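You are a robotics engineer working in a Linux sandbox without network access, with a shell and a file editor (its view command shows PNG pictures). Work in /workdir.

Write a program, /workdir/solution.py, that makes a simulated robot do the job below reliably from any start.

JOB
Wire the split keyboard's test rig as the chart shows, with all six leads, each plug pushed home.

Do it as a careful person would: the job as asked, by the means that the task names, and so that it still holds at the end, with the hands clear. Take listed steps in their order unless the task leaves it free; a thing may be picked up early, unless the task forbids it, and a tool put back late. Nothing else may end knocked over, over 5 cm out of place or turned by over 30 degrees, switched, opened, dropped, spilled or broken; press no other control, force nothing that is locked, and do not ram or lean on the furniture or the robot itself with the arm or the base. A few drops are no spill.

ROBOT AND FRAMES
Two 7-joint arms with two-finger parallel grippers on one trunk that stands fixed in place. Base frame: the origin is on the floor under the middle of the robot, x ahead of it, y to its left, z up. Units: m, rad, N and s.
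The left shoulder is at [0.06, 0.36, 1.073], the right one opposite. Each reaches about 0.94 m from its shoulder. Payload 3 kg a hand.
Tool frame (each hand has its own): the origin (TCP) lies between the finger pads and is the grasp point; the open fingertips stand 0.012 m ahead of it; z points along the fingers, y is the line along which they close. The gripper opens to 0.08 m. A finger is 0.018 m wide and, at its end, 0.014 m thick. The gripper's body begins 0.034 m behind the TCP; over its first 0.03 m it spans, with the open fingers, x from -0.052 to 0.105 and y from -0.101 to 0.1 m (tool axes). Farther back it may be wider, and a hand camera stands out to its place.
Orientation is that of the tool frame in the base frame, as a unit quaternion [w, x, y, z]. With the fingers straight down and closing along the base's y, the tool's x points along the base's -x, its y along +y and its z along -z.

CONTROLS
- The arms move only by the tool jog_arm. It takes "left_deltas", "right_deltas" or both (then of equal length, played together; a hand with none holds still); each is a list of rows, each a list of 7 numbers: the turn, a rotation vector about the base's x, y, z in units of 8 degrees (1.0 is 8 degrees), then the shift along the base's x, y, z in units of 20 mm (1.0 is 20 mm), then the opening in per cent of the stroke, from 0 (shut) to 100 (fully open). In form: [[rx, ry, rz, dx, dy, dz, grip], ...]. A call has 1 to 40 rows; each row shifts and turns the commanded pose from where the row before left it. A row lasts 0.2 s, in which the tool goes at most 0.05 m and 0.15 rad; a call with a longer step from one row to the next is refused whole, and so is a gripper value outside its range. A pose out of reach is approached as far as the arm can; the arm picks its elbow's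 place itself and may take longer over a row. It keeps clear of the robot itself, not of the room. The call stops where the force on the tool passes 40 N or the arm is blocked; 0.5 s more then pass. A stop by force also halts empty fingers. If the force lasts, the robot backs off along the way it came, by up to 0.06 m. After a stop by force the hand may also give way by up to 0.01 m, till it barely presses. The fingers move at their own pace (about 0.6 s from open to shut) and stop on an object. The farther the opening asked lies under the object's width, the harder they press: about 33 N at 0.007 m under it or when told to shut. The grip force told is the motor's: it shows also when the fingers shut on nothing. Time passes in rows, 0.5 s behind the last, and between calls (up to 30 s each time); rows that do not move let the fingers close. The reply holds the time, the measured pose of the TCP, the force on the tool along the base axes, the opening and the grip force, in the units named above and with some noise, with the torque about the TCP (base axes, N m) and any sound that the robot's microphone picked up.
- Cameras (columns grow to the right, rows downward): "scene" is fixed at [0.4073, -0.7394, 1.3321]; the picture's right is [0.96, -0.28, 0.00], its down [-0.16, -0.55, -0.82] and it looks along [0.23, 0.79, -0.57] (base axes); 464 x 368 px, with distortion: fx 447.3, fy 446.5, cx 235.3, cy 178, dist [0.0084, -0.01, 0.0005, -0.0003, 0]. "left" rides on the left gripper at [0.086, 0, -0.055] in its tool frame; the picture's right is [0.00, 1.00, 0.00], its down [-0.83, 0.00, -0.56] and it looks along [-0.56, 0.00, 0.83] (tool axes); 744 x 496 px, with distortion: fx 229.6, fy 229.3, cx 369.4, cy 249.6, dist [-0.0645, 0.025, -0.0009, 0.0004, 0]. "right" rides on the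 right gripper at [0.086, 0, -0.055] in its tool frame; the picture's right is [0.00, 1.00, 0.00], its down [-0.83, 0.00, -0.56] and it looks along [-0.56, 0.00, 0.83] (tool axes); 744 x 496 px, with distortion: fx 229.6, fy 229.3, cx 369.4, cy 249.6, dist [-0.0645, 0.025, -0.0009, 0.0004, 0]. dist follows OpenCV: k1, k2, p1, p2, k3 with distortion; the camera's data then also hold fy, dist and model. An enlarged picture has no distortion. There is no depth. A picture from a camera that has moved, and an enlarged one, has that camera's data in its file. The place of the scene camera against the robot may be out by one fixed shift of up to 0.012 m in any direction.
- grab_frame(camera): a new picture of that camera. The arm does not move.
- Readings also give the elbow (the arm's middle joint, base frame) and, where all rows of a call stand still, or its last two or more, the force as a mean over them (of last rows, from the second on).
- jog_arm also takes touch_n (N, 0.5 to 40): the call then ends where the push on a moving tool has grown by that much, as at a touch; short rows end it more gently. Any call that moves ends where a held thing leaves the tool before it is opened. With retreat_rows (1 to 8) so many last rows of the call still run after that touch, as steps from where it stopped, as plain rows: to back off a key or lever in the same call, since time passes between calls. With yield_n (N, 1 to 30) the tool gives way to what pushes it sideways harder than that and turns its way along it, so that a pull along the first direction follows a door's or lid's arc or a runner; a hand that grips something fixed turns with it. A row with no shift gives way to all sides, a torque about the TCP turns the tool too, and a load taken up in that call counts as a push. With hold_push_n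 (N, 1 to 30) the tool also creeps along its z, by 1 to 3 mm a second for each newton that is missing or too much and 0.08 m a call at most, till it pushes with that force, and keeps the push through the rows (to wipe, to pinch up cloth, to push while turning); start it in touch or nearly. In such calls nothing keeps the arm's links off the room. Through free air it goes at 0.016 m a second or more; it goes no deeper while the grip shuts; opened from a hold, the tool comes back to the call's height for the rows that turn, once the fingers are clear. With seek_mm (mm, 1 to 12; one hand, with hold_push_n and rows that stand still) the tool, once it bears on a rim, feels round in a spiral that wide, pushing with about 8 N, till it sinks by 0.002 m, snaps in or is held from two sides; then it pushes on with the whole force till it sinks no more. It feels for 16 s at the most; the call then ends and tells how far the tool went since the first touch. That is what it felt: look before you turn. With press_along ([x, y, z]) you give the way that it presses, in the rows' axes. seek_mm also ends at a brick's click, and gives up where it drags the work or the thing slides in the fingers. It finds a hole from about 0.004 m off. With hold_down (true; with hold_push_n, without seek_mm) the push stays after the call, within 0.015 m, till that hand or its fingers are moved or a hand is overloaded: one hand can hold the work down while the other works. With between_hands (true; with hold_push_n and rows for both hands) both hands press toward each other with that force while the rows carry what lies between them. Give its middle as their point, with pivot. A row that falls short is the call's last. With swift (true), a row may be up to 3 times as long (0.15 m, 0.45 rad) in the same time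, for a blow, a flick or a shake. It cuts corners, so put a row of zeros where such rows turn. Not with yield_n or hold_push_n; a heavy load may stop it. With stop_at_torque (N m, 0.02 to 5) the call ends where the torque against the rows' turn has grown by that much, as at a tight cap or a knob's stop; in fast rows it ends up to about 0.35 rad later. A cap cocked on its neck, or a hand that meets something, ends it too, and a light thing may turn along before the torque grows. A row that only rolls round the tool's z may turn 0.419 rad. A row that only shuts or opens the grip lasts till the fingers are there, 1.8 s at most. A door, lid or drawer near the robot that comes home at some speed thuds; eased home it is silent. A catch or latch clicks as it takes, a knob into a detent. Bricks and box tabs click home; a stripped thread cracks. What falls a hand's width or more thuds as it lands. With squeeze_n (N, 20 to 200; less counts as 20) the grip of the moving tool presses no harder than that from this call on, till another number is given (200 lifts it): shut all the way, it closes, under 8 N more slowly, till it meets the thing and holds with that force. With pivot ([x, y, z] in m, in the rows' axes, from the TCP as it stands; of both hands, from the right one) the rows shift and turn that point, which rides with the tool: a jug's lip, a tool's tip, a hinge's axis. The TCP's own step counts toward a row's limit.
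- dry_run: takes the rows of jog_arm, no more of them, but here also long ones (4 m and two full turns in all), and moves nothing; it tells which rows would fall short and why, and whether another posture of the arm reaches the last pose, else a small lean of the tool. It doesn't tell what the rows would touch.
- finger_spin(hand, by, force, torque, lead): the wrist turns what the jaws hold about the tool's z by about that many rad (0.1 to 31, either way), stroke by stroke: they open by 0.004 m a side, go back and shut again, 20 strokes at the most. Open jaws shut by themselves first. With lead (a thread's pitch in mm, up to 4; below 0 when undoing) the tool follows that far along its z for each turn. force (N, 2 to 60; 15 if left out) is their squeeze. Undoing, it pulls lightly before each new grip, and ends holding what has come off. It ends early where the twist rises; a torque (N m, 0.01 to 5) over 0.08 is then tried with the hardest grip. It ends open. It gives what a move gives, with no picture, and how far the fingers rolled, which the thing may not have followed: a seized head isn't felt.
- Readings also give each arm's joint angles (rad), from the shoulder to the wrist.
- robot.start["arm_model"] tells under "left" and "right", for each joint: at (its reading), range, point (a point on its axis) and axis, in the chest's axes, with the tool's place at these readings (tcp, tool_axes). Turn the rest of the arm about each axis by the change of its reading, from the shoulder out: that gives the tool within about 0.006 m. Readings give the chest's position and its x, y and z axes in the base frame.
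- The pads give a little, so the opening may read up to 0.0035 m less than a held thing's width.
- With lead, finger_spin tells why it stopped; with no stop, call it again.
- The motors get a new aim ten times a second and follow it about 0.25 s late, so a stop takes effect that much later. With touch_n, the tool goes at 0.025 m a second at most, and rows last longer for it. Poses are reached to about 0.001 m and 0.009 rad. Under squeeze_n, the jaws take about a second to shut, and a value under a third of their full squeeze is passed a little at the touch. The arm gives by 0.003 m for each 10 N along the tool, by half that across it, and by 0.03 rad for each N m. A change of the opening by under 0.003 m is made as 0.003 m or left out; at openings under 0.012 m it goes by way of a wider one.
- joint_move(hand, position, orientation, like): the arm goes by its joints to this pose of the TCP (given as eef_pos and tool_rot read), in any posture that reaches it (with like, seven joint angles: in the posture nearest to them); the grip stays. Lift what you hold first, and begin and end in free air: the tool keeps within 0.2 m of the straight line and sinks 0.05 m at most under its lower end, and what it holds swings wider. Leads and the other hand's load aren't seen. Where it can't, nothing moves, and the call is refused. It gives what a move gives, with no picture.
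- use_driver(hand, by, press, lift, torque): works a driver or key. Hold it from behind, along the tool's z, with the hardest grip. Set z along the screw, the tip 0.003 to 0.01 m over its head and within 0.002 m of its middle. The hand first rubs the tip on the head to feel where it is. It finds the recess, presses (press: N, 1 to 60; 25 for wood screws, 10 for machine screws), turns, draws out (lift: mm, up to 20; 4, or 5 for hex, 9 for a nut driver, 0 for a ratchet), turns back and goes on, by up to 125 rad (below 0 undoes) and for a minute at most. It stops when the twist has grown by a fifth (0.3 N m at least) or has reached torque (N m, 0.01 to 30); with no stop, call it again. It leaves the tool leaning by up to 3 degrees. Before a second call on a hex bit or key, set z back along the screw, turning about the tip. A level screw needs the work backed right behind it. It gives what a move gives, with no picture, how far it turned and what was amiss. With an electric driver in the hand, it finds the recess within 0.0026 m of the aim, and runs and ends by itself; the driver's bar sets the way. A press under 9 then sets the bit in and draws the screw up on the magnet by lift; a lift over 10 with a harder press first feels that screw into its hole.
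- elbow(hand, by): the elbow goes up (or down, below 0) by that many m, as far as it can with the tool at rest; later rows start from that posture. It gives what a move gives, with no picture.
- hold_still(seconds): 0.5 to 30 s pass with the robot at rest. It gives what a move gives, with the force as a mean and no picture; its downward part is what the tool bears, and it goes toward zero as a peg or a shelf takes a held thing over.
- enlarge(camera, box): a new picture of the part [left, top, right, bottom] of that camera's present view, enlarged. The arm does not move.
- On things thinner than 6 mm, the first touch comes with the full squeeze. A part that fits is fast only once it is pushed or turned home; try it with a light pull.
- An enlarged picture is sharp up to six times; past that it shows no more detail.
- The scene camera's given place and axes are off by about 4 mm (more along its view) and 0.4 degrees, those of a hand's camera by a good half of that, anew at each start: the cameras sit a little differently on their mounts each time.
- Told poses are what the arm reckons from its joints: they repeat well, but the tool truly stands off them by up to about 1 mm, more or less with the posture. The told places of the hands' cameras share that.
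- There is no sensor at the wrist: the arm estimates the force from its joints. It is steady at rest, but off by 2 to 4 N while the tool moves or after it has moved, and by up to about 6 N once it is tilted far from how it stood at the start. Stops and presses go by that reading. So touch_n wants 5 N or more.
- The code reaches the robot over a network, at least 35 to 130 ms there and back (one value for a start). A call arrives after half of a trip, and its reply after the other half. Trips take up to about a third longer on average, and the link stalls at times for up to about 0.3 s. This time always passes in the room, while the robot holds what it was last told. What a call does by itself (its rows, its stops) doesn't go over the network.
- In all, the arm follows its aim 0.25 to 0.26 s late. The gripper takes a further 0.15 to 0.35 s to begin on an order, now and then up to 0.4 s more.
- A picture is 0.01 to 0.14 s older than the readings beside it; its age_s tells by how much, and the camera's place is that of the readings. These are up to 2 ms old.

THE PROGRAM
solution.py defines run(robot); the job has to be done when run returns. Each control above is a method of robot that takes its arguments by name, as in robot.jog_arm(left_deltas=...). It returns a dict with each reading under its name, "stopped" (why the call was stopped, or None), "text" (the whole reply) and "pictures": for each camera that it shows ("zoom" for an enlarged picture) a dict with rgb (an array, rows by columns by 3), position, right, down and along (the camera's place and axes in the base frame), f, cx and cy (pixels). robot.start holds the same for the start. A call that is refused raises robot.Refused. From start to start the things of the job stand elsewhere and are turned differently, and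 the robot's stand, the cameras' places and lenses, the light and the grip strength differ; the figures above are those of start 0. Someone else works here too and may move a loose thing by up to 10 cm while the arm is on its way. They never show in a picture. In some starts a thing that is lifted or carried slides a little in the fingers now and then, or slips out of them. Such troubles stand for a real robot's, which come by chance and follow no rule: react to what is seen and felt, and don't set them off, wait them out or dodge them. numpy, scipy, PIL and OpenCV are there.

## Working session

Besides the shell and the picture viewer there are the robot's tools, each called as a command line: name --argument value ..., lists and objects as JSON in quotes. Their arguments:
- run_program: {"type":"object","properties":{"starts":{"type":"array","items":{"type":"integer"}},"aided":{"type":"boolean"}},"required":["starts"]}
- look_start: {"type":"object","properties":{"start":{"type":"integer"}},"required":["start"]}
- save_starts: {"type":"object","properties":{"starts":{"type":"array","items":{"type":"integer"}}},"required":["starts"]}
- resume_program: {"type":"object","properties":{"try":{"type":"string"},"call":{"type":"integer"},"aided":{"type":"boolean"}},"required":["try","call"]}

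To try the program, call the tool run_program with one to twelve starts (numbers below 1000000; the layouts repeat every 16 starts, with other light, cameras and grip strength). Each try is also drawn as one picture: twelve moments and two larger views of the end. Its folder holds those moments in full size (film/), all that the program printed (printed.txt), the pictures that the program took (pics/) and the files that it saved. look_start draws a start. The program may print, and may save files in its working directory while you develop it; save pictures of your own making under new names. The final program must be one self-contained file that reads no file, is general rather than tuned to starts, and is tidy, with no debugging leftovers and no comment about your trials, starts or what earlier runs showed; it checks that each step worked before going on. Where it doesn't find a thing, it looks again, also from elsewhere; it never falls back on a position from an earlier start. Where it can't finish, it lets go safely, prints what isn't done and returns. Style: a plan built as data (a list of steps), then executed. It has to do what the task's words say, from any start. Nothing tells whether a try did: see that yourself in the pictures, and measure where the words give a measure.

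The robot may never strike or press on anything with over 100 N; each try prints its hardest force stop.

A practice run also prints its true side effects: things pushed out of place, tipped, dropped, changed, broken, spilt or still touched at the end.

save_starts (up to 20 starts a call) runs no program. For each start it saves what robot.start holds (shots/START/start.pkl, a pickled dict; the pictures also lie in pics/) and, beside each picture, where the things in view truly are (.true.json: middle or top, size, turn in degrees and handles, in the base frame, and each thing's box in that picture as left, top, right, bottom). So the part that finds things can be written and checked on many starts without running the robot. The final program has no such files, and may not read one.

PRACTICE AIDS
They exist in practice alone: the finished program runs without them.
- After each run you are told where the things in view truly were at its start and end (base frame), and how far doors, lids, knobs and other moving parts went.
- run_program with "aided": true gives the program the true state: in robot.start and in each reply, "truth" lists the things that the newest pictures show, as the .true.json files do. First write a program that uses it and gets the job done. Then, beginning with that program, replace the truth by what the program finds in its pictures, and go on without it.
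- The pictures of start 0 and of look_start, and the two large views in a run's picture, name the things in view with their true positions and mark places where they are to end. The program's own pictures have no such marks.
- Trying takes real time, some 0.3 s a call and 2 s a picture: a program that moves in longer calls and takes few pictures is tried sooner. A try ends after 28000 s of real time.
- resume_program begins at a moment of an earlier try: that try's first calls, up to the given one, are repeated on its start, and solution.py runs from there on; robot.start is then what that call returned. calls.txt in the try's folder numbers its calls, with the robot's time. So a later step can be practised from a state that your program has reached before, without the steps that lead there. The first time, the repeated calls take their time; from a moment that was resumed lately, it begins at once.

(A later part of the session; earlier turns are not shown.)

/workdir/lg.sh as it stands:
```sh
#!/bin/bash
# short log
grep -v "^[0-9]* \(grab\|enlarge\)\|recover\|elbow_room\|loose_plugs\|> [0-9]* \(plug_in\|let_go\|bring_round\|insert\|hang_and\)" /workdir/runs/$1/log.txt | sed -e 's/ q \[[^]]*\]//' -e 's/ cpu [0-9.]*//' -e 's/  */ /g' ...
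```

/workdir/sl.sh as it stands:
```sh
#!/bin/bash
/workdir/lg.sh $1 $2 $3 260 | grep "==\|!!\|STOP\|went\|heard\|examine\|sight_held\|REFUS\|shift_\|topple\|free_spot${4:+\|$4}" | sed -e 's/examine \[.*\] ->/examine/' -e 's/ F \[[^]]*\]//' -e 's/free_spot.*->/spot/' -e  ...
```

```bash
cd /workdir && cat src/b_vision.py src/c_plugs.py src/e_survey.py
```

```text
# ---------------------------------------------------------------- pictures

MAT_TINT = np.array([0.885, 1.0, 0.935], np.float32)   # the bench mat under white light
RING_RADIUS = 0.0096
RING_LOOK = {   # the mix of channels that sets a ring off from its box, and its hole's half sizes
    "red": ((1, -1, 0), (0.0036, 0.0036)),
    "yellow": ((0.5, 0.5, -1), (0.0022, 0.0022)),
    "blue": ((-1, 0, 1), (0.0022, 0.0022)),
    "white": ((0.33, 0.33, 0.33), (0.0026, 0.0064)),
}
CIRCLE = np.array([[np.cos(a), np.sin(a), 0] for a in np.arange(24) * np.pi / 12])


def ramp(value, low, high):
    return np.clip((value - low) / (high - low), 0, 1)


class View:
    """A hand camera's picture, with the camera's place and with colours relative to the mat."""

    def __init__(self, picture, hand, tool_axes, mount=np.zeros(6), mat=None):
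        self.hand, self.tool_axes, self.rgb = hand, tool_axes, picture["rgb"]
        self.told_place = np.array(picture["position"], float)
        self.told_axes = np.array([picture[k] for k in ("right", "down", "along")], float).T
        self.focal = np.array([picture["f"], picture.get("fy", picture["f"])], float)
        self.centre = np.array([picture["cx"], picture["cy"]], float)
        dist = picture.get("dist")
        self.dist = np.zeros(5) if dist is None else np.array(dist, float)
        self.mat, self.maps = mat, {}
        self.hidden = []    # sets of points whose hulls block the view
        self.remount(mount)

    def remount(self, mount):
        """Corrects the camera's place by a shift and a turn, both in tool axes."""
        self.place = self.told_place + self.tool_axes @ mount[:3]
        self.axes = Rotation.from_rotvec(self.tool_axes @ mount[3:]).as_matrix() @ self.told_axes

    def project(self, points):
        p = (np.asarray(points) - self.place) @ self.axes
        depth = np.maximum(p[..., 2], 1e-3)
        x, y = p[..., 0] / depth, p[..., 1] / depth
        k1, k2, p1, p2, k3 = self.dist
        r = np.minimum(x * x + y * y, 9.0)
        gain = 1 + r * (k1 + r * (k2 + r * k3))
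        bent = np.stack([x * gain + 2 * p1 * x * y + p2 * (r + 2 * x * x),
                         y * gain + p1 * (r + 2 * y * y) + 2 * p2 * x * y], -1)
        return self.centre + self.focal * bent

    def shows(self, points, border=0):
        uv = self.project(points)
        return ((uv >= border) & (uv <= np.array(self.rgb.shape[1::-1]) - 1 - border)).all(-1)

    def sample(self, image, points):
        """The image's values where the points are seen."""
        uv = np.clip(self.project(points), -9, 9999).astype(np.float32).reshape(-1, 2)
        rows = np.resize(uv, (len(uv) // 1000 + 1, 1000, 2))
        values = cv2.remap(image, rows, None, cv2.INTER_LINEAR).reshape(-1, *image.shape[2:])
        return values[:len(uv)].reshape(points.shape[:-1] + image.shape[2:])

    def balanced(self):
        """The picture without its colour cast, and with the shadows on the mat evened out."""
        if "balanced" not in self.maps:
            rgb = cv2.GaussianBlur((self.rgb / self.mat).astype(np.float32), (0, 0), 0.4 + self.focal[0] / 1200)
            level = rgb[::4, ::4, 1]
            bare = ((np.ptp(rgb[::4, ::4], axis=-1) < 0.07 * level) & (abs(level - 0.85) < 0.4)).astype(np.float32)
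            total, share = (cv2.GaussianBlur(part, (0, 0), self.focal[0] / 90) + 0.05 for part in (level * bare, bare))
            self.maps["balanced"] = rgb * MAT_TINT / cv2.resize(total / share, rgb.shape[1::-1])[..., None]
        return self.maps["balanced"]

    def tint(self, name):
        """For each pixel, how far it leans towards that lead's colour, and its brightness on a log scale."""
        if ("tint", name) not in self.maps:
            r, g, b = np.moveaxis(self.balanced(), -1, 0)
            level = np.maximum(np.maximum(r, g), b) + 0.25
            if name == "red":
                lean = r - g - 0.6 * np.maximum(g - b, 0)
            elif name == "yellow":
                lean = 1.3 * (np.minimum(r, g) - b)
            elif name == "blue":
                lean = b - (r + g) / 2 - 0.05 * level
            else:
                cast = np.maximum(np.ptp([r, g, b], axis=0) - 0.1 * level, 0) + 3 * np.maximum(g - (r + b) / 2, 0)
                lean = level * (0.12 + 0.4 * np.log(level)) - cast
            self.maps["tint", name] = np.dstack([lean / level, np.log(level - 0.15)]).astype(np.float32)
        return self.maps["tint", name]

    def colour(self, name):
        """For each pixel, from 0 to 1, how much it has that lead's colour."""
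        if name not in self.maps:
            self.maps[name] = ramp(self.tint(name)[..., 0], 0.06, 0.28)
            for points in self.hidden:
                cv2.fillConvexPoly(self.maps[name], cv2.convexHull(self.project(points).astype(np.int32)), 0)
        return self.maps[name]


def level_grid(low, high, z, step):
    xs, ys = np.arange(low[0], high[0], step), np.arange(low[1], high[1], step)
    return np.stack(np.meshgrid(xs, ys, [z], indexing="ij"), -1)[:, :, 0]


def mat_colour(view, low, high, z):
    """The colour that most of that part of the bench has."""
    grid = level_grid(low, high, z, 0.004)
    return np.median(view.sample(view.rgb, grid)[view.shows(grid)], axis=0)


def find_rings(view, colour, low, high, z, step=0.001):
    """The socket rings of one colour in a level rectangle, best first, as (likeness, centre)."""
    grid = level_grid(low, high, z, step)
    rgb = view.sample(view.balanced(), grid)
    weights, hole = RING_LOOK[colour]
    tint = rgb @ np.array(weights, np.float32)
    reach = int(0.0125 / step)
    x, y = np.mgrid[-reach:reach + 1, -reach:reach + 1] * step
    radius = np.hypot(x, y)
    slot = np.maximum(abs(x) - hole[0], abs(y) - hole[1]) if hole[0] != hole[1] else radius - hole[0]
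    drop = 0.6 if colour == "white" else 1    # the box is grey, and lighter than the hole
    model = (1 - drop * ramp(radius - RING_RADIUS, -0.001, 0.001)) * ramp(slot, -0.001, 0.001)
    likeness = np.nan_to_num(cv2.matchTemplate(tint, model.astype(np.float32), cv2.TM_CCOEFF_NORMED))
    peaks = (likeness > 0.72) & (likeness == cv2.dilate(likeness, np.ones((reach, reach), np.uint8)))
    found = []
    for i, j in zip(*np.nonzero(peaks[1:-1, 1:-1])):
        patch = likeness[i:i + 3, j:j + 3].astype(float)
        shift = [(a - c) / (2 * (a - 2 * b + c) - 1e-9) for a, b, c in (patch[:, 1], patch[1])]
        centre = grid[i + 1 + reach, j + 1 + reach] + step * np.array(shift + [0])
        rim, around = centre + 0.0078 * CIRCLE, centre + 0.0122 * CIRCLE
        unbroken = np.sort(view.sample(view.colour(colour), rim))[1] > 0.4
        contrast = np.median(view.sample(view.balanced(), rim).max(-1)) \
            - 1.2 * np.median(view.sample(view.balanced(), around)[:, 1])
        if unbroken and contrast > 0:
            found.append((patch[1, 1], centre))
    return sorted(found, key=lambda ring: -ring[0])


def adjust(sightings, sockets, top):
    """Fits the sockets' places, their height and both cameras' mounts to (view, socket, pixel) sightings."""
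    names = list(sockets)
    views = list({id(view): view for view, _, _ in sightings}.values())
    seen = [([names.index(name) for v, name, _ in sightings if v is view],
             np.array([uv for v, _, uv in sightings if v is view])) for view in views]

    def unpack(x):
        places = np.c_[x[13:].reshape(-1, 2), np.full(len(names), x[12])]
        return dict(zip(HANDS, x[:12].reshape(2, 6))), places

    def misfit(x):
        mounts, places = unpack(x)
        parts = [x[:12] / np.tile([0.003] * 3 + [0.005] * 3, 2), [(x[12] - top) / 0.01]]
        for view, (index, pixels) in zip(views, seen):
            view.remount(mounts[view.hand])
            parts.append((view.project(places[index]) - pixels).ravel() / 0.5)
        return np.concatenate(parts)

    guess = np.r_[np.zeros(12), top, np.array([sockets[name][:2] for name in names]).ravel()]
    best = least_squares(misfit, guess, loss="soft_l1", x_scale=0.001, max_nfev=25)
    error = np.median(np.abs(misfit(best.x)[13:])) * 0.5
    mounts, places = unpack(best.x)
    return mounts, dict(zip(names, places)), error


def identify(views, low, high, top):
    """Names the rings that the views agree on. Returns the sockets and their sightings, or None."""
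    sockets, sightings = {}, []
    for colour, names in SOCKETS.items():
        groups = []
        for view in views:
            for likeness, centre in find_rings(view, colour, low, high, top):
                group = next((g for g in groups if np.linalg.norm(g[0][2] - centre) < 0.014), None)
                if group is None:
                    groups.append(group := [])
                group.append((likeness, view, centre))
        groups = sorted((g for g in groups if len(g) > 1), key=lambda g: -sum(r[0] for r in g))[:len(names)]
        if len(groups) < len(names):
            return None
        for name, group in zip(names, sorted(groups, key=lambda g: -g[0][2][1])):
            sockets[name] = np.median([centre for _, _, centre in group], axis=0)
            sightings += [(view, name, view.project(centre)) for _, view, centre in group]
    row = np.array([sockets[name] for name in FRONT_ROW])
    in_order = np.all(np.diff(row[:, 1]) < -0.025) and np.ptp(row[:, 0]) < 0.06
    return (sockets, sightings) if in_order else None


# ---------------------------------------------------------------- plugs

Shape = namedtuple("Shape", "pin body wide thin")   # lengths of pin and body, the body's half sizes
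SHAPES = {
    "red": Shape(0.009, 0.026, 0.006, 0.006),
    "yellow": Shape(0.014, 0.025, 0.0055, 0.0055),
    "blue": Shape(0.014, 0.025, 0.0055, 0.0055),
    "white": Shape(0.009, 0.026, 0.008, 0.0045),
}
RELIEF = 0.011   # the sleeve between body and cord


@dataclass
class Plug:
    colour: str
    place: np.ndarray    # the middle of the body
    axes: np.ndarray     # columns: towards the pin, across the wide side, across the thin side
    quality: float = 0.0

    @property
    def shape(self):
        return SHAPES[self.colour]

    @property
    def along(self):
        return self.axes[:, 0]

    @property
    def is_round(self):
        return self.shape.wide == self.shape.thin

    @property
    def tip(self):
        return self.place + self.along * (self.shape.body / 2 + self.shape.pin)

    def moved(self, shift, axes):
        return Plug(self.colour, shift + axes @ self.place, axes @ self.axes, self.quality)


def plug_axes(azimuth, pitch, roll=0.0):
    """Axes of a plug that points at the azimuth and by the pitch downwards (degrees; arrays allowed)."""
    angles = np.stack(np.broadcast_arrays(azimuth, pitch, roll), -1)
    return Rotation.from_euler("ZYX", angles, degrees=True).as_matrix()


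def plug_likeness(view, colour, places, alongs):
    """For many guessed plugs: how well the colour fills body and relief and stays out of their surround."""
    shape = SHAPES[colour]
    half, edge = shape.body / 2, shape.wide + 0.003
    inside = [(a, b) for a in np.linspace(-half + 0.002, half - 0.002, 5) for b in (-0.0034, 0, 0.0034)]
    inside += [(-half - a, 0) for a in (0.003, 0.006, 0.009, 0.012, 0.016)]
    outside = [(a, b) for a in np.linspace(-half, half, 4) for b in (-edge, edge)]
    outside += [(-half - a, b) for a in (0.007, 0.012) for b in (-0.006, 0.006)]
    outside += [(half + 0.006, b) for b in (-0.004, 0, 0.004)] if colour != "white" else \
        [(half + 0.014, b) for b in (-0.003, 0, 0.003)]
    spots = np.array(inside + outside)
    weights = np.r_[np.full(len(inside), 1 / len(inside)), np.full(len(outside), -1 / len(outside))]
    across = unit(np.cross(alongs, places - view.place) + 1e-9)
    points = places[:, None] + spots[:, :1] * alongs[:, None] + spots[:, 1:] * across[:, None]
    return view.sample(view.colour(colour), points) @ weights


def spot_plugs(view, colour, low, high, z):
    """Plugs that seem to lie level at that height in a rectangle, best first."""
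    grid = level_grid(low, high, z, 0.001)
    thickness = cv2.distanceTransform((view.sample(view.colour(colour), grid) > 0.5).astype(np.uint8),
                                      cv2.DIST_L2, 3)
    thick = (thickness > 3.2) & (cv2.dilate(thickness, np.ones((21, 21), np.uint8)) < 17)
    places = grid[::2, ::2][thick[::2, ::2]]
    if not len(places):
        return []
    axes = plug_axes(np.arange(0, 360, 10), 0)
    scores = plug_likeness(view, colour, np.repeat(places, len(axes), 0),
                           np.tile(axes[:, :, 0], (len(places), 1))).reshape(len(places), -1)
    plugs = []
    for k in np.argsort(-scores.max(1)):
        if scores[k].max() < 0.55:
            break
        plug = Plug(colour, places[k], axes[scores[k].argmax()], scores[k].max())
        if all(np.linalg.norm(((plug.place - p.place) @ p.axes / [0.028, 0.010, 1])) > 1 for p in plugs):
            plugs.append(plug)
    return plugs


@lru_cache
def plug_edges(colour, flanks):
    """Short pieces of the edges of body and relief: their middles, their spans and the normals of their two faces."""
    _, body, wide, thin = SHAPES[colour]
    disc = CIRCLE[::2, [2, 0, 1]] * 1.015
    if wide == thin:
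        rings = [(body / 2, disc * wide), (0.0011 - body / 2, disc * wide), (-body / 2, disc * (wide - 0.0011))]
    else:
        section = np.array([[0, a * wide, b * thin] for a in (-1, 1) for b in (-1, 1)])
        rings = [(end * (body / 2 - 0.0002), section - np.sign(section) * [0, 0.0001, 0.0002]) for end in (-1, 1)]
    pieces = []
    for part in (rings, [(-body / 2, disc * 0.0039), (-body / 2 - RELIEF, disc * 0.0025)]):
        corners = np.concatenate([ring + x * X for x, ring in part])
        hull = ConvexHull(corners)
        for face, k in np.ndindex(hull.neighbors.shape):
            normal, other = hull.equations[[face, hull.neighbors[face, k]], :3]
            start, end = corners[np.delete(hull.simplices[face], k)]
            if face < hull.neighbors[face, k] and normal @ other < 0.999 and (flanks or abs(end - start)[0] < 0.02):
                count = int(np.linalg.norm(end - start) / 0.0045) + 1
                span = (end - start) / count * np.sign(np.cross(normal, other) @ (end - start))
                pieces += [(start + (n + 0.5) / count * (end - start), span, normal, other) for n in range(count)]
    return np.array(pieces, np.float32).transpose(1, 0, 2)


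def edge_support(view, colour, flanks, places, axes, reach):
    """For many guessed poses: the lengths of the edges in sight, and how much of them the picture bears out."""
    middles, spans, normals, others = plug_edges(colour, flanks)
    sights = middles - np.einsum("ni,nij->nj", view.place - places, axes).astype(np.float32)[:, None]
    facing, other_facing = (sights * normals).sum(-1) < 0, (sights * others).sum(-1) < 0
    crease = facing & other_facing & ((normals * others).sum(-1) < 0.8) & (reach < 0.0008)
    under_cord = middles[:, 0] < 0.001 - SHAPES[colour].body / 2 - RELIEF
    guess, piece = np.nonzero((facing != other_facing) & ~under_cord | crease)
    facing, crease = facing[guess, piece], crease[guess, piece]
    across = np.cross(spans[piece], unit(sights[guess, piece])) * np.where(facing, -1, 1)[:, None]
    points = places[guess] + np.einsum("nij,nj->ni", axes[guess], middles[piece])
    gripped_box = colour == "white" and not flanks    # its shaded side takes on the colour of the mat
    faint = (np.linalg.norm(middles[piece, 1:], axis=1) < 0.0042) | (crease & (not gripped_box))
    lengths = np.linalg.norm(across, axis=1) * np.where(faint, 0.4, 1)
    outward = reach * np.einsum("nij,nj->ni", axes[guess], unit(across + 1e-9))
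    inside, outside = (view.sample(view.tint(colour), points + side * outward) for side in (-1, 1))
    step = inside - outside
    shading = ramp(abs(step[:, 1]), 0.03 + 100 * reach, 0.15 + 200 * reach) * (reach < 0.0008)
    support = np.maximum(shading * np.where(faint | gripped_box, 1, 0.4), ramp(step[:, 0], 0.02, 0.2))
    support *= ramp(inside[:, 1], -0.85, -0.45) if gripped_box else ramp(inside[:, 0], -0.06, 0.04)
    return np.bincount(guess, lengths, len(places)), np.bincount(guess, lengths * support, len(places))


def fit_plug(views, colour, flanks, pose, low, high, reach, cost):
    """The plug whose edges best fit the views. pose turns rows of numbers between low and high into places and axes."""
    dice = np.random.default_rng(0)
    trials = dice.uniform(low, high, (12000, len(low))) * dice.choice([1, 1, 0.3], (12000, 1))
    for reach in np.geomspace(reach, 0.00025, 12):
        places, axes = pose(trials)
        lengths, borne = np.mean([edge_support(view, colour, flanks, places, axes, reach) for view in views], axis=0)
        best = trials[np.argsort(abs(trials) @ cost - (borne - 0.3 * lengths))[:60]]
        a, b, c = best[dice.integers(0, len(best), (3, 800))]
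        noise = dice.normal(0, 20 * reach, a.shape) * np.subtract(high, low) * dice.choice([0.3, 0.3, 1, 1, 8], a.shape)
        trials = np.r_[best, np.clip(a + dice.uniform(0, 0.8, (800, 1)) ** 2 * (b - c) + noise, low, high)]
    places, axes = pose(np.median(best[:9], axis=0)[None])
    quality = min(borne[0] / lengths[0] for lengths, borne in
                  (edge_support(view, colour, flanks, places, axes, 0.0004) for view in views))
    return Plug(colour, places[0], axes[0], quality)


def measure_lying(views, guess):
    """The plug's full pose from two or more views; the guess has to be about right as seen from the first."""
    sight = unit(guess.place - views[0].place)
    ways = np.array([guess.along, np.cross(Z, guess.along), sight / sight[2]])

    def pose(trials):
        return guess.place + trials[:, :3] @ ways, plug_axes(heading(guess.along) + trials[:, 3], *trials[:, 4:].T)

    roll = 0 if guess.is_round else 100
    return fit_plug(views, guess.colour, True, pose, [-0.01, -0.003, -0.003, -25, -25, -roll],
                    [0.01, 0.003, 0.04, 25, 75, roll], 0.003, np.zeros(6))


def measure_held(view, held, place, axes):
    """The plug's pose in the tool frame, from a picture of the fingers and the pose it last had."""
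    half = held.shape.body / 2
    rear = held.place - half * held.along
    sight = unit(rear - (view.place - place) @ axes)
    ways = np.array([sight, Y, unit(np.cross(sight, Y))])

    def pose(trials):
        turned = Rotation.from_euler("YZ", trials[:, 3:5], degrees=True).as_matrix() @ held.axes \
            @ plug_axes(0, 0, trials[:, 5])
        return place + (rear + trials[:, :3] @ ways + half * turned[:, :, 0]) @ axes.T, axes @ turned

    span = np.array([0.02, 0.002, 0.009, 35, 2, 1e-6 if held.is_round else 7])
    low, high = -span, span.copy()
    if not held.is_round:    # seen end-on, a box fits any picture of its rear
        high[3] = np.degrees(np.arccos(held.along[2])) - 62
    plug = fit_plug([view], held.colour, False, pose, low, high, 0.0007, np.array([4, 0, 2, 4, 1, 1]) / 1000 / span)
    return plug.moved(-axes.T @ place, axes.T)
# ---------------------------------------------------------------- finding the rig

PARKED = np.array([0.37, 0.50, 0.97])


def park(hand):
    place = PARKED * [1, SIDE[hand.name], 1]
    if np.linalg.norm(hand.place - place) > 0.02:
        hand.go(place, attitude(-45 * SIDE[hand.name], 45), UPRIGHT, STROKE)


def take_turn(station, name):
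    """That hand, with the other one out of its way."""
    for hand in station.hands.values():
        if hand.name != name:
            park(hand)
    return station.hands[name]


def look_at_rig(station, centre, looks):
    """Pictures from both hands; a look is (ahead, outward, height, tilt, roll) from the centre."""
    views = []
    for name in HANDS:
        hand, side = take_turn(station, name), SIDE[name]
        for ahead, outward, height, tilt, roll in looks:
            hand.go(centre + [ahead, side * outward, height], attitude(0, tilt, side * roll),
                    WRIST_OVER if roll == 180 else UPRIGHT, STROKE)
            view = hand.picture()
            if hand.mat is None:
                view.mat = hand.mat = mat_colour(view, centre + [-0.2, -0.15, 0], centre + [-0.08, 0.15, 0], station.bench)
            views.append(view)
    return views


def survey(station):
    """Finds the twelve sockets and calibrates the hand cameras on them."""
    centre, views, found = np.array([0.74, 0.0, station.top]), [], None
    low, high = centre - [0.16, 0.45, 0], centre + [0.2, 0.45, 0]
    for ahead, outward, roll in ((-0.07, 0.05, 0), (-0.04, 0.10, 25), (-0.10, 0.0, -25)):
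        views += look_at_rig(station, centre, [(ahead, outward, 0.19, 10, roll), (ahead, outward + 0.1, 0.17, 20, roll)])
        found = identify(views, low, high, station.top)
        if found:
            break
    if not found:
        raise Setback("the rig's sockets were not found")
    station.sockets = found[0]
    for outward in (0.08, 0.11, 0.05):
        views = look_at_rig(station, station.middle, [(-0.07, outward, 0.12, 10, -50), (-0.07, outward, 0.12, 10, 60),
                                                      (-0.07, 0.02, 0.08, 70, 180)]) + views
        found = identify(views, station.middle - [0.05, 0.28, 0], station.middle + [0.08, 0.28, 0], station.top)
        if found:
            mounts, sockets, error = adjust(found[1], found[0], station.top)
            if error < 0.4:
                station.sockets, station.top = sockets, sockets["tester USB"][2]
                for name, hand in station.hands.items():
                    hand.mount = mounts[name]
                return
    raise Setback("the rig's sockets could not be measured")
```

run_program --starts '[34,44,33,35]' --aided true

```text
start 34: the program ran to its end; ended at 705 s after 425 calls; force stops 0; side effects: none; picture: runs/011_start34/film.png
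truly, at the start (base frame, m): yellow scan lead middle [0.58, 0.218, 0.743]; yellow plug middle [0.686, 0.242, 0.745], turned -88.0 degrees; yellow plug middle [0.687, 0.2, 0.745], turned -88.0 degrees; red power lead middle [0.599, 0.111, 0.743]; red plug middle [0.703, 0.138, 0.746], turned -87.0 degrees; red plug middle [0.705, 0.096, 0.746], turned -87.0 degrees; blue link lead middle [0.597, 0.046, 0.743]; blue plug middle [0.704, 0.065, 0.745], turned -91.0 degrees; blue plug middle [0.703, 0.023, 0.745], turned -91.0 degrees; white usb lead middle [0.613, -0.085, 0.745]; white plug middle [0.705, -0.034, 0.744], turned -72.0 degrees; white plug middle [0.718, -0.075, 0.744], turned -72.0 degrees; red power lead middle [0.519, -0.074, 0.742]; red plug middle [0.625, -0.062, 0.746], turned -95.0 degrees; red plug middle [0.621, -0.103, 0.746], turned -95.0 degrees; yellow scan lead middle [0.557, -0.216, 0.743]
truly, at the end (base frame, m): yellow scan lead middle [0.797, 0.079, 0.811]; yellow plug middle [0.791, 0.035, 0.791], turned 80.0 degrees; yellow plug middle [0.791, 0.172, 0.791], turned -98.0 degrees; red power lead middle [0.863, 0.122, 0.824]; red plug middle [0.833, 0.014, 0.793], turned 84.0 degrees; red plug middle [0.791, 0.212, 0.793], turned 107.0 degrees; blue link lead middle [0.787, -0.006, 0.813]; blue plug middle [0.791, -0.11, 0.791], turned -147.0 degrees; blue plug middle [0.791, 0.09, 0.791], turned 84.0 degrees; white usb lead middle [0.792, 0.033, 0.802]; white plug middle [0.792, -0.01, 0.794], turned 90.0 degrees; white plug middle [0.792, 0.13, 0.794], turned -91.0 degrees; red power lead middle [0.833, -0.138, 0.817]; red plug middle [0.792, -0.227, 0.793], turned -171.0 degrees; red plug middle [0.833, -0.034, 0.793], turned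 98.0 degrees; yellow scan lead middle [0.808, -0.131, 0.821]
All six leads are plugged in.

start 44: the program ran to its end; ended at 2722 s after 1994 calls; force stops 2, the hardest at 40 N; side effects: none; picture: runs/011_start44/film.png
truly, at the start (base frame, m): yellow scan lead middle [0.473, 0.079, 0.742]; yellow plug middle [0.575, 0.117, 0.745], turned -81.0 degrees; yellow plug middle [0.582, 0.076, 0.745], turned -81.0 degrees; red power lead middle [0.574, 0.035, 0.743]; red plug middle [0.681, 0.053, 0.746], turned -99.0 degrees; red plug middle [0.674, 0.012, 0.746], turned -99.0 degrees; blue link lead middle [0.541, -0.046, 0.743]; blue plug middle [0.649, -0.029, 0.745], turned -93.0 degrees; blue plug middle [0.647, -0.071, 0.745], turned -93.0 degrees; white usb lead middle [0.551, -0.206, 0.742]; white plug middle [0.642, -0.151, 0.744], turned -71.0 degrees; white plug middle [0.656, -0.191, 0.744], turned -71.0 degrees; red power lead middle [0.468, -0.177, 0.742]; red plug middle [0.573, -0.158, 0.746], turned -91.0 degrees; red plug middle [0.572, -0.2, 0.746], turned -90.0 degrees; yellow scan lead middle [0.508, -0.306, 0.743]
truly, at the end (base frame, m): yellow scan lead middle [0.751, 0.02, 0.809]; yellow plug middle [0.741, -0.065, 0.791], turned 99.0 degrees; yellow plug middle [0.746, 0.082, 0.791], turned 53.0 degrees; red power lead middle [0.812, 0.027, 0.812]; red plug middle [0.783, -0.086, 0.794], turned 87.0 degrees; red plug middle [0.749, 0.121, 0.793], turned 53.0 degrees; blue link lead middle [0.745, -0.111, 0.834]; blue plug middle [0.741, 0.0, 0.791], turned 100.0 degrees; blue plug middle [0.741, -0.21, 0.791], turned -149.0 degrees; white usb lead middle [0.757, -0.061, 0.813]; white plug middle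 [0.741, -0.109, 0.794], turned 90.0 degrees; white plug middle [0.744, 0.039, 0.794], turned -94.0 degrees; red power lead middle [0.53, -0.266, 0.752]; red plug middle [0.606, -0.321, 0.746], turned 66.0 degrees; red plug middle [0.548, -0.309, 0.747], turned 95.0 degrees; yellow scan lead middle [0.507, -0.305, 0.743]
plug the red lead into tester POWER L: the plug slipped out of the fingers
plug the red lead into left POWER: the plug sits too crooked for its socket
plug the red lead into tester POWER R: the right arm fell short: None
plug the red lead into tester POWER R: the plug could not be gripped
plug the red lead into tester POWER R: the plug could not be gripped
plug the red lead into right POWER: the plug could not be gripped
plug the red lead into right POWER: the plug could not be gripped
plug the red lead into right POWER: the plug could not be gripped
plug the yellow lead into tester SCAN R: the plug could not be gripped
plug the yellow lead into tester SCAN R: the plug could not be gripped
plug the yellow lead into tester SCAN R: the plug could not be gripped
plug the yellow lead into right SCAN: the plug could not be gripped
plug the yellow lead into right SCAN: the plug could not be gripped
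plug the yellow lead into right SCAN: the plug could not be gripped
plug the blue lead into left LINK: the plug sits too crooked for its socket
Not done: plug the red lead into tester POWER R; plug the red lead into right POWER; plug the yellow lead into tester SCAN R; plug the yellow lead into right SCAN

start 33: the program ran to its end; ended at 1761 s after 1108 calls; force stops 9, the hardest at 50 N; side effects: none; picture: runs/011_start33/film.png
truly, at the start (base frame, m): yellow scan lead middle [0.616, 0.353, 0.743]; yellow plug middle [0.718, 0.391, 0.745], turned -81.0 degrees; yellow plug middle [0.724, 0.349, 0.745], turned -81.0 degrees; red power lead middle [0.62, 0.246, 0.744]; red plug middle [0.725, 0.272, 0.746], turned -83.0 degrees; red plug middle [0.725, 0.233, 0.746], turned -93.0 degrees; blue link lead middle [0.614, 0.191, 0.744]; blue plug middle [0.717, 0.157, 0.745], turned -116.0 degrees; blue plug middle [0.697, 0.122, 0.745], turned -124.0 degrees; white usb lead middle [0.567, 0.025, 0.742]; white plug middle [0.663, 0.071, 0.744], turned -75.0 degrees; white plug middle [0.674, 0.031, 0.744], turned -75.0 degrees; red power lead middle [0.571, -0.04, 0.743]; red plug middle [0.677, -0.025, 0.746], turned -94.0 degrees; red plug middle [0.674, -0.067, 0.746], turned -94.0 degrees; yellow scan lead middle [0.618, -0.124, 0.743]
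truly, at the end (base frame, m): yellow scan lead middle [0.708, 0.167, 0.774]; yellow plug middle [0.789, 0.132, 0.792], turned 103.0 degrees; yellow plug middle [0.571, 0.198, 0.746], turned -49.0 degrees; red power lead middle [0.84, -0.042, 0.821]; red plug middle [0.792, -0.135, 0.793], turned -78.0 degrees; red plug middle [0.833, 0.064, 0.793], turned 76.0 degrees; blue link lead middle [0.639, 0.238, 0.744]; blue plug middle [0.711, 0.227, 0.79], turned 99.0 degrees; blue plug middle [0.705, 0.161, 0.746], turned 37.0 degrees; white usb lead middle [0.756, 0.087, 0.783]; white plug middle [0.791, 0.087, 0.794], turned 92.0 degrees; white plug middle [0.619, 0.097, 0.747], turned -42.0 degrees; red power lead middle [0.818, 0.207, 0.796]; red plug middle [0.832, 0.112, 0.793], turned 92.0 degrees; red plug middle [0.854, 0.336, 0.751], turned -161.0 degrees; yellow scan lead middle [0.709, -0.093, 0.769]
plug the red lead into tester POWER L: the plug sits too crooked for its socket
plug the white lead into left USB: the left arm fell short: stopped in row 2 (left hand): the force on the tool passed its limit at 48 N (the readings are from after the stop); the commanded pose is now the measured one
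plug the white lead into left USB: the left arm fell short: stopped in row 2 (left hand): the force on the tool passed its limit at 50 N (the readings are from after the stop); the commanded pose is now the measured one
plug the white lead into left USB: the left arm fell short: stopped in row 2 (left hand): the force on the tool passed its limit at 50 N (the readings are from after the stop); the commanded pose is now the measured one
plug the yellow lead into left SCAN: the plug sits too crooked for its socket
plug the yellow lead into left SCAN: the plug did not go home
plug the yellow lead into left SCAN: the plug did not go home
plug the yellow lead into tester SCAN R: the plug did not go home
plug the yellow lead into tester SCAN R: the plug sits too crooked for its socket
plug the yellow lead into tester SCAN R: the plug sits too crooked for its socket
plug the blue lead into left LINK: the right arm has no clear way
plug the blue lead into left LINK: the right arm has no clear way
plug the blue lead into left LINK: the right arm has no clear way
plug the blue lead into right LINK: the plug slipped out of the fingers
plug the blue lead into right LINK: the plug slipped out of the fingers
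plug the blue lead into right LINK: the plug could not be gripped
Not done: plug the white lead into left USB; plug the yellow lead into left SCAN; plug the yellow lead into tester SCAN R; plug the blue lead into left LINK; plug the blue lead into right LINK

start 35: the program ran to its end; ended at 637 s after 366 calls; force stops 0; side effects: none; picture: runs/011_start35/film.png
truly, at the start (base frame, m): yellow scan lead middle [0.626, 0.179, 0.743]; yellow plug middle [0.737, 0.18, 0.745], turned -109.0 degrees; yellow plug middle [0.723, 0.14, 0.745], turned -109.0 degrees; red power lead middle [0.56, -0.008, 0.744]; red plug middle [0.656, 0.043, 0.746], turned -73.0 degrees; red plug middle [0.664, 0.003, 0.746], turned -78.0 degrees; blue link lead middle [0.584, -0.053, 0.743]; blue plug middle [0.691, -0.043, 0.745], turned -86.0 degrees; blue plug middle [0.689, -0.081, 0.745], turned -95.0 degrees; white usb lead middle [0.614, -0.13, 0.742]; white plug middle [0.721, -0.128, 0.744], turned -100.0 degrees; white plug middle [0.713, -0.169, 0.744], turned -100.0 degrees; red power lead middle [0.604, -0.275, 0.743]; red plug middle [0.691, -0.212, 0.746], turned -65.0 degrees; red plug middle [0.708, -0.25, 0.746], turned -65.0 degrees; yellow scan lead middle [0.594, -0.347, 0.743]
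truly, at the end (base frame, m): yellow scan lead middle [0.785, -0.001, 0.807]; yellow plug middle [0.791, -0.065, 0.791], turned 88.0 degrees; yellow plug middle [0.791, 0.072, 0.791], turned -36.0 degrees; red power lead middle [0.859, 0.013, 0.82]; red plug middle [0.833, -0.086, 0.793], turned 101.0 degrees; red plug middle [0.791, 0.112, 0.793], turned -60.0 degrees; blue link lead middle [0.801, -0.098, 0.822]; blue plug middle [0.8, -0.212, 0.791], turned 176.0 degrees; blue plug middle [0.791, -0.01, 0.791], turned 83.0 degrees; white usb lead middle [0.807, -0.071, 0.81]; white plug middle [0.791, -0.11, 0.794], turned 90.0 degrees; white plug middle [0.791, 0.03, 0.793], turned -91.0 degrees; red power lead middle [0.831, -0.232, 0.813]; red plug middle [0.792, -0.329, 0.793], turned -129.0 degrees; red plug middle [0.833, -0.134, 0.793], turned 84.0 degrees; yellow scan lead middle [0.808, -0.228, 0.817]
All six leads are plugged in.
```

View /workdir/runs/011_start34/film.png

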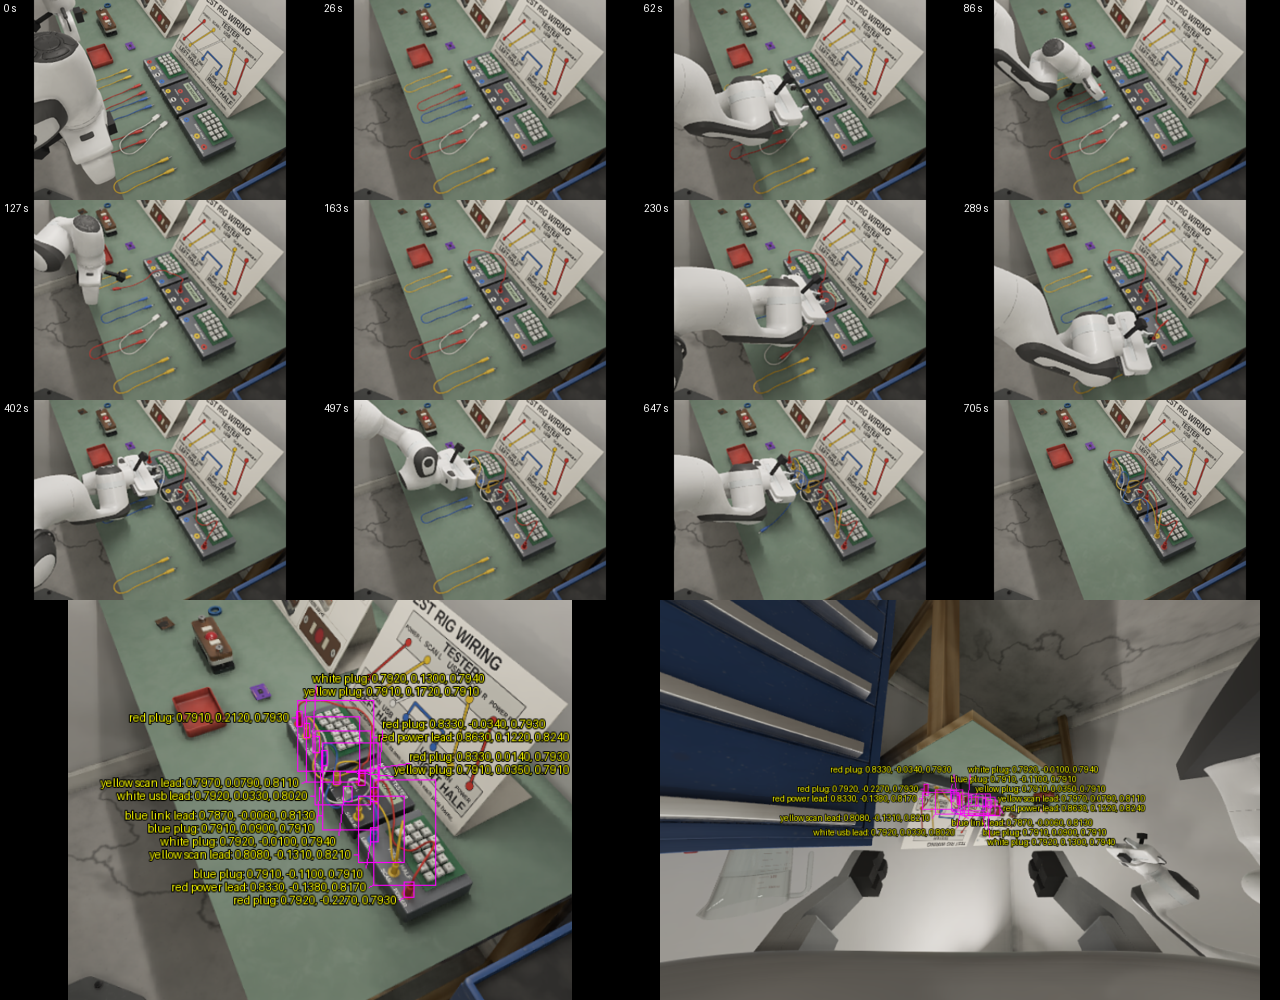

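```bash
cd /workdir && sed -i 's/shift_\\|topple/grip_for_shifting\\|push_home/' sl.sh && sed -i "s|-e 's/shift_plug.\*/shift/'|-e 's/grip_for_shifting.*->/shift/' -e 's/push_home.*->/push/'|" sl.sh && ./sl.sh 011_start34 0 500 | head -120
```

```text
== 36 red tester POWER L]
 > 48 examine [<red [0.7021 0.1388 0.7452] az3 p-0.6 r0 q0.79>
 > 55 spot [0.5898 0.1417 0.7414]
 > 61 ([-3.7798 -0.0462 10.7828] ang 65.6 q0.86)
64 t116 l 17 [0.8245, 0.0141, 0.8072] gap 0.0108 STOP: touch T12
65 t117 l 17 [0.825, 0.0137, 0.8018] gap 0.0108 STOP: touch T19 heard: snap
 > 65 push True
== 67 red left POWER]
 > 76 examine [<red [0.6186 0.1622 0.7448] az165 p-1.0 r0 q0.79>
 > 85 ([-4.4653 0.1428 9.0106] ang 75.0 q0.74)
89 t152 l 17 [0.7831, 0.211, 0.806] gap 0.0108 STOP: touch T12
90 t154 l 17 [0.7833, 0.2109, 0.8001] gap 0.0108 STOP: touch T19 heard: snap
 > 90 push True
== 92 red tester POWER R]
 > 103 examine [<red [ 0.6216 -0.1033 0.7468] az-4 p0.1 r-0 q0.83>
 > 107 shift True
 > 107 spot [ 0.7013 -0.1174 0.7414]
 > 122 examine [<red [ 0.7013 -0.1152 0.747 ] az1 p2.6 r0 q0.83>
 > 129 spot [ 0.5913 -0.132 0.7414]
 > 135 ([-3.8914 -0.381 9.8759] ang 62.3 q0.80)
139 t236 r 17 [0.8261, -0.0348, 0.8064] gap 0.0108 STOP: touch T12
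140 t237 r 17 [0.8262, -0.0346, 0.8018] gap 0.0108 STOP: touch T19 heard: snap
 > 140 push True
== 142 red right POWER]
 > 151 examine [<red [ 0.605 -0.1516 0.7469] az-169 p-2.4 r0 q0.81>
 > 155 shift True
 > 155 spot [ 0.6013 -0.126 0.7414]
 > 170 examine [<red [ 0.5978 -0.1255 0.7476] az-159 p4.7 r0 q0.79>
 > 179 ([-4.8087 -0.1837 9.458 ] ang 78.3 q0.72)
183 t295 r 17 [0.7827, -0.227, 0.8041] gap 0.0105 STOP: touch T12
184 t297 r 17 [0.7827, -0.2269, 0.7997] gap 0.0105 STOP: touch T19 heard: snap
 > 184 push True
== 186 white tester USB]
 > 196 examine [<white [ 0.695 -0.0454 0.746 ] az33 p-0.1 r4 q0.75>
 > 203 spot [ 0.5913 -0.0354 0.7414]
 > 209 ([-1.7916 -0.1247 8.7512] ang 78.3 q0.83)
212 t346 r 17 [0.7816, -0.0105, 0.8087] gap 0.0151 STOP: touch T12
213 t348 r 17 [0.7826, -0.0101, 0.8037] gap 0.0151 STOP: touch T19
214 t350 r 17 [0.7831, -0.0101, 0.7993] gap 0.0151 STOP: touch T26 heard: snap
 > 214 push True
== 216 white left USB]
 > 225 examine [<white [ 0.5688 -0.038 0.7447] az-159 p0.7 r4 q0.78>
 > 234 ([-3.9278 -0.5634 9.0318] ang 77.4 q0.89)
237 t386 r 17 [0.7846, 0.1296, 0.8088] gap 0.0151 STOP: touch T12
238 t388 r 17 [0.7846, 0.1295, 0.8086] gap 0.0151 STOP: touch T19
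239 t390 r 17 [0.7845, 0.1298, 0.8086] gap 0.0151 STOP: touch T26
 > 239 push False
 > 243 ([-5.9061 -0.4363 10.5489] ang 78.2 q0.92)
246 t397 r 17 [0.7821, 0.1297, 0.8091] gap 0.0151 STOP: touch T12
247 t399 r 17 [0.7821, 0.1298, 0.8053] gap 0.0151 STOP: touch T19
248 t401 r 17 [0.7825, 0.1299, 0.7995] gap 0.0151 STOP: touch T26 heard: snap
 > 248 push True
== 250 yellow tester SCAN L]
 > 261 examine [<yellow [0.6834 0.243 0.745 ] az1 p-4.4 r0 q0.79>
 > 268 spot [0.5913 0.1658 0.7414]
 > 274 ([-4.5985 -0.4597 10.4616] ang 72.4 q0.83)
278 t456 l 17 [0.782, 0.0347, 0.8142] gap 0.0097 STOP: touch T12
279 t457 l 17 [0.7822, 0.0346, 0.814] gap 0.0097 STOP: touch T19
280 t460 l 17 [0.7825, 0.0344, 0.8009] gap 0.0097 STOP stopped in row 10 (left hand): touch T26 heard: snap
 > 280 push True
== 282 yellow left SCAN]
 > 292 examine [<yellow [0.6213 0.1702 0.7452] az158 p-0.2 r0 q0.81>
 > 301 ([-4.9128 -0.2932 10.453 ] ang 77.5 q0.77)
305 t497 l 17 [0.7814, 0.1702, 0.8119] gap 0.0097 STOP: touch T12
306 t499 l 17 [0.7824, 0.1707, 0.7991] gap 0.0097 STOP: touch T19 heard: snap
 > 306 push True
== 308 yellow tester SCAN R]
 > 319 examine [<yellow [ 0.6619 -0.2391 0.7462] az-1 p0.8 r0 q0.78>
 > 326 spot [ 0.5913 -0.1846 0.7414]
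 > 332 ([-3.8455 -0.0974 8.6468] ang 74.0 q0.79)
336 t556 r 17 [0.7834, -0.0554, 0.8132] gap 0.0097 STOP: touch T12
337 t558 r 17 [0.7838, -0.0553, 0.813] gap 0.0097 STOP: touch T19
338 t560 r 17 [0.7844, -0.0556, 0.8001] gap 0.0097 STOP stopped in row 10 (right hand): touch T26 heard: snap
 > 338 push True
== 340 yellow right SCAN]
 > 350 examine [<yellow [ 0.6238 -0.2063 0.7467] az-151 p1.8 r0 q0.81>
 > 359 ([-5.9524 -0.0946 10.0502] ang 78.2 q0.82)
363 t599 r 17 [0.7823, -0.1812, 0.8134] gap 0.0097 STOP: touch T12
364 t600 r 17 [0.7814, -0.1812, 0.8123] gap 0.0097 STOP: touch T19
365 t603 r 17 [0.7831, -0.1815, 0.7998] gap 0.0097 STOP stopped in row 10 (right hand): touch T26 heard: snap
 > 365 push True
== 367 blue left LINK]
 > 377 examine [<blue [0.7011 0.0236 0.7461] az-2 p-3.5 r-0 q0.82>
 > 384 spot [ 0.5913 -0.0392 0.7414]
 > 390 ([-5.3943 -0.3354 11.2157] ang 72.6 q0.77)
394 t654 r 17 [0.7814, 0.0891, 0.8058] gap 0.0095 STOP: touch T12
395 t656 r 17 [0.7821, 0.0894, 0.8006] gap 0.0095 STOP: touch T19 heard: snap
 > 395 push True
== 397 blue right LINK]
 > 406 examine [<blue [ 0.5802 -0.0295 0.746 ] az-166 p1.2 r0 q0.79>
 > 415 ([-5.0101 -0.2497 9.7682] ang 78.3 q0.79)
419 t693 r 17 [0.7814, -0.1107, 0.8038] gap 0.0097 STOP: touch T12
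420 t695 r 17 [0.7825, -0.1106, 0.7986] gap 0.0097 STOP: touch T19 heard: snap
 > 420 push True
```

```bash
cd /workdir && ./sl.sh 011_start33 0 520 | head -150
```

```text
== 36 red tester POWER L]
 > 48 examine [<red [0.7252 0.2726 0.7464] az7 p-0.5 r0 q0.78>
 > 55 spot [0.581 0.152 0.7422]
 > 61 ([-2.9546 -0.1533 10.9951] ang 67.0 q0.79)
64 t118 l 17 [0.8033, 0.1329, 0.8104] gap 0.0111 STOP: touch T12
65 t120 l 17 [0.8034, 0.1331, 0.8102] gap 0.0111 STOP: touch T19
66 t122 l 17 [0.8077, 0.1331, 0.8067] gap 0.0108 STOP: touch T26
 > 66 push False
 > 70 ([ 3.506 -0.3625 6.5227] ang 83.0 q0.78)
 !! insert the plug sits too crooked for its socket
75 t139 l 9 [0.5994, 0.1496, 0.7606] gap 0.0108 STOP: touch T7
== 77 red tester POWER L]
 > 86 examine [<red [ 0.6781 -0.0247 0.7459] az-4 p-0.0 r0 q0.80>
 > 93 spot [0.5644 0.2896 0.7422]
95 joint_move REFUSED it found no way there; nothing moved
97 joint_move REFUSED it found no way there; nothing moved
 > 104 ([-1.2498 -0.0797 10.8415] ang 61.9 q0.80)
107 t195 l 17 [0.824, 0.1142, 0.8064] gap 0.0108 STOP: touch T12
108 t197 l 17 [0.8243, 0.1142, 0.8011] gap 0.0108 STOP: touch T19 heard: snap
 > 108 push True
== 110 red left POWER]
 > 120 examine [<red [0.611 0.2632 0.7457] az155 p-1.1 r0 q0.79>
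 > 129 ([-4.4468 -0.2348 8.7474] ang 73.9 q0.77)
133 t237 l 17 [0.784, 0.3089, 0.8049] gap 0.0111 STOP: touch T12
134 t239 l 17 [0.7844, 0.3095, 0.8001] gap 0.0111 STOP: touch T19 heard: snap
 > 134 push True
== 136 red tester POWER R]
 > 146 examine [<red [0.5752 0.1377 0.7455] az-172 p-0.8 r0 q0.79>
 > 150 shift True
 > 150 spot [0.6014 0.124 0.7422]
154 t275 l 9 [0.6021, 0.1245, 0.7586] gap 0.0107 STOP: touch T7
 > 166 examine [<red [0.5993 0.1279 0.7474] az-168 p7.5 r0 q0.78>
 > 173 spot [ 0.6109 -0.0379 0.7422]
 > 179 ([-2.8308 -0.402 10.4597] ang 66.2 q0.78)
182 t327 l 17 [0.8246, 0.0659, 0.8065] gap 0.0111 STOP: touch T12
183 t329 l 17 [0.8249, 0.0658, 0.8015] gap 0.0111 STOP: touch T19 heard: snap
 > 183 push True
== 185 red right POWER]
 > 194 examine [<red [ 0.6211 -0.0405 0.7458] az165 p-2.5 r0 q0.82>
 > 203 ([-5.5805 -0.0508 10.8424] ang 75.1 q0.62)
207 t364 l 17 [0.7824, -0.1351, 0.8065] gap 0.0108 STOP: touch T12
208 t366 l 17 [0.783, -0.1351, 0.801] gap 0.0108 STOP: touch T19 heard: snap
 > 208 push True
== 210 white tester USB]
 > 219 examine [<white [0.6633 0.073 0.7443] az19 p1.1 r-2 q0.77>
 > 226 spot [0.5914 0.0706 0.7422]
 > 232 ([-5.2877 -0.1946 12.1911] ang 77.5 q0.98)
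235 t417 l 17 [0.7797, 0.0898, 0.8073] gap 0.0152 STOP: touch T12
236 t419 l 17 [0.7808, 0.0896, 0.799] gap 0.0152 STOP: touch T19 heard: snap
 > 236 push True
== 238 white left USB]
 > 248 examine [<white [0.626 0.0656 0.7443] az-161 p0.2 r3 q0.81>
 > 257 ([-6.8569 -0.1116 11.2736] ang 75.2 q0.92)
260 t458 l 17 [0.7821, 0.2288, 0.8082] gap 0.0152 STOP: touch T12
261 t459 l 17 [0.7824, 0.2289, 0.8075] gap 0.0152 STOP: touch T19
262 t461 l 17 [0.7838, 0.229, 0.8066] gap 0.0153 STOP: touch T26
 > 262 push False
 > 266 ([-6.7465 -0.5242 10.9034] ang 78.6 q0.94)
269 t470 l 17 [0.7824, 0.2285, 0.8059] gap 0.0153 STOP: touch T12
270 t472 l 17 [0.7824, 0.2286, 0.8059] gap 0.0153 STOP: touch T19
271 t473 l 17 [0.7832, 0.2289, 0.8017] gap 0.0153 STOP: touch T26
 > 271 push False
 > 276 ([-6.037 -0.2304 9.3603] ang 87.9 q0.86)
280 t483 l 2 [0.7878, 0.2208, 0.8278] gap 0.0152 STOP: the force on the tool passed its limit at 48 N (the readings are from after
 !! insert the left arm fell short: stopped in row 2 (left hand): the force on the tool passed its limit at 48 N (the readings are
== 286 white left USB]
 > 295 examine [<white [0.5995 0.0908 0.7447] az-163 p0.2 r3 q0.80>
 > 304 ([-4.8078 -0.4471 11.0692] ang 76.7 q0.92)
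308 t529 l 2 [0.785, 0.2278, 0.8247] gap 0.0153 STOP: the force on the tool passed its limit at 50 N (the readings are from after 
 !! insert the left arm fell short: stopped in row 2 (left hand): the force on the tool passed its limit at 50 N (the readings are
== 314 white left USB]
 > 323 examine [<white [0.6104 0.0945 0.7472] az-150 p0.1 r19 q0.82>
 > 333 shift True
 > 333 spot [0.6014 0.0906 0.7422]
 > 348 examine [<white [0.6059 0.095 0.7472] az-151 p0.1 r18 q0.80>
 > 358 shift True
 > 358 spot [0.6014 0.0906 0.7422]
 > 373 examine [<white [0.6063 0.0946 0.7468] az-150 p0.5 r17 q0.80>
 > 383 shift True
 > 383 spot [0.6014 0.0906 0.7422]
 > 398 examine [<white [0.6054 0.0961 0.7468] az-151 p0.2 r16 q0.82>
 > 407 ([-7.0396 -0.0845 12.3957] ang 71.8 q0.82)
412 t680 l 17 [0.7869, 0.2288, 0.8242] gap 0.0153 STOP: the force on the tool passed its limit at 42 N (the readings are from afte
413 t682 l 17 [0.7872, 0.2284, 0.8241] gap 0.0153 STOP: touch T19
414 t684 l 17 [0.7875, 0.2281, 0.824] gap 0.0153 STOP: touch T26
 > 414 push False
 > 418 ([-5.7082 -0.3786 0.9469] ang 84.3 q0.80)
422 t692 l 2 [0.7963, 0.2284, 0.823] gap 0.0153 STOP: the force on the tool passed its limit at 50 N (the readings are from after 
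 !! insert the left arm fell short: stopped in row 2 (left hand): the force on the tool passed its limit at 50 N (the readings are
423 t695 l 14 [0.6028, 0.0893, 0.8498] gap 0.0153 heard: pop
== 429 yellow tester SCAN L]
 > 439 examine [<yellow [0.7159 0.391 0.7462] az8 p-2.0 r-0 q0.79>
 > 446 spot [0.6004 0.3211 0.7422]
 > 452 ([-2.3816 -0.1376 9.2664] ang 72.4 q0.83)
456 t758 l 17 [0.7835, 0.1338, 0.8159] gap 0.01 STOP: touch T12
457 t759 l 17 [0.7841, 0.1338, 0.8154] gap 0.01 STOP: touch T19
458 t761 l 17 [0.7845, 0.1336, 0.8153] gap 0.01 STOP: touch T26
 > 458 push False
 > 462 ([-2.3911 -0.3189 9.4525] ang 72.7 q0.82)
466 t770 l 17 [0.7834, 0.1351, 0.8155] gap 0.01 STOP: touch T12
467 t772 l 17 [0.7834, 0.1347, 0.8152] gap 0.01 STOP: touch T19
468 t774 l 17 [0.7835, 0.1346, 0.8152] gap 0.01 STOP: touch T26
 > 468 push False
 > 472 ([-2.5703 -0.4483 9.3053] ang 72.7 q0.83)
476 t793 l 3 [0.7808, 0.1313, 0.8054] gap 0.01 STOP: sank went: [-0.0024, -0.0039, -0.0106]
477 t794 l 17 [0.7809, 0.1313, 0.8009] gap 0.01 STOP: touch T12 heard: snap
 > 477 push True
== 479 yellow left SCAN]
 > 489 examine [<yellow [0.594 0.3224 0.7461] az151 p0.5 r0 q0.81>
 > 498 ([-4.79 -0.0405 10.5797] ang 77.7 q0.82)
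502 t835 l 17 [0.7338, 0.2541, 0.8139] gap 0.0097 STOP: touch T12
503 t836 l 17 [0.7339, 0.2541, 0.8137] gap 0.0097 STOP: touch T19
504 t838 l 17 [0.7344, 0.2537, 0.8107] gap 0.0097 STOP: touch T26
 > 504 push False
 > 508 ([ 2.5765 -0.0404 7.4238] ang 84.1 q0.73)
 !! insert the plug sits too crooked for its socket
== 518 yellow left SCAN]
```

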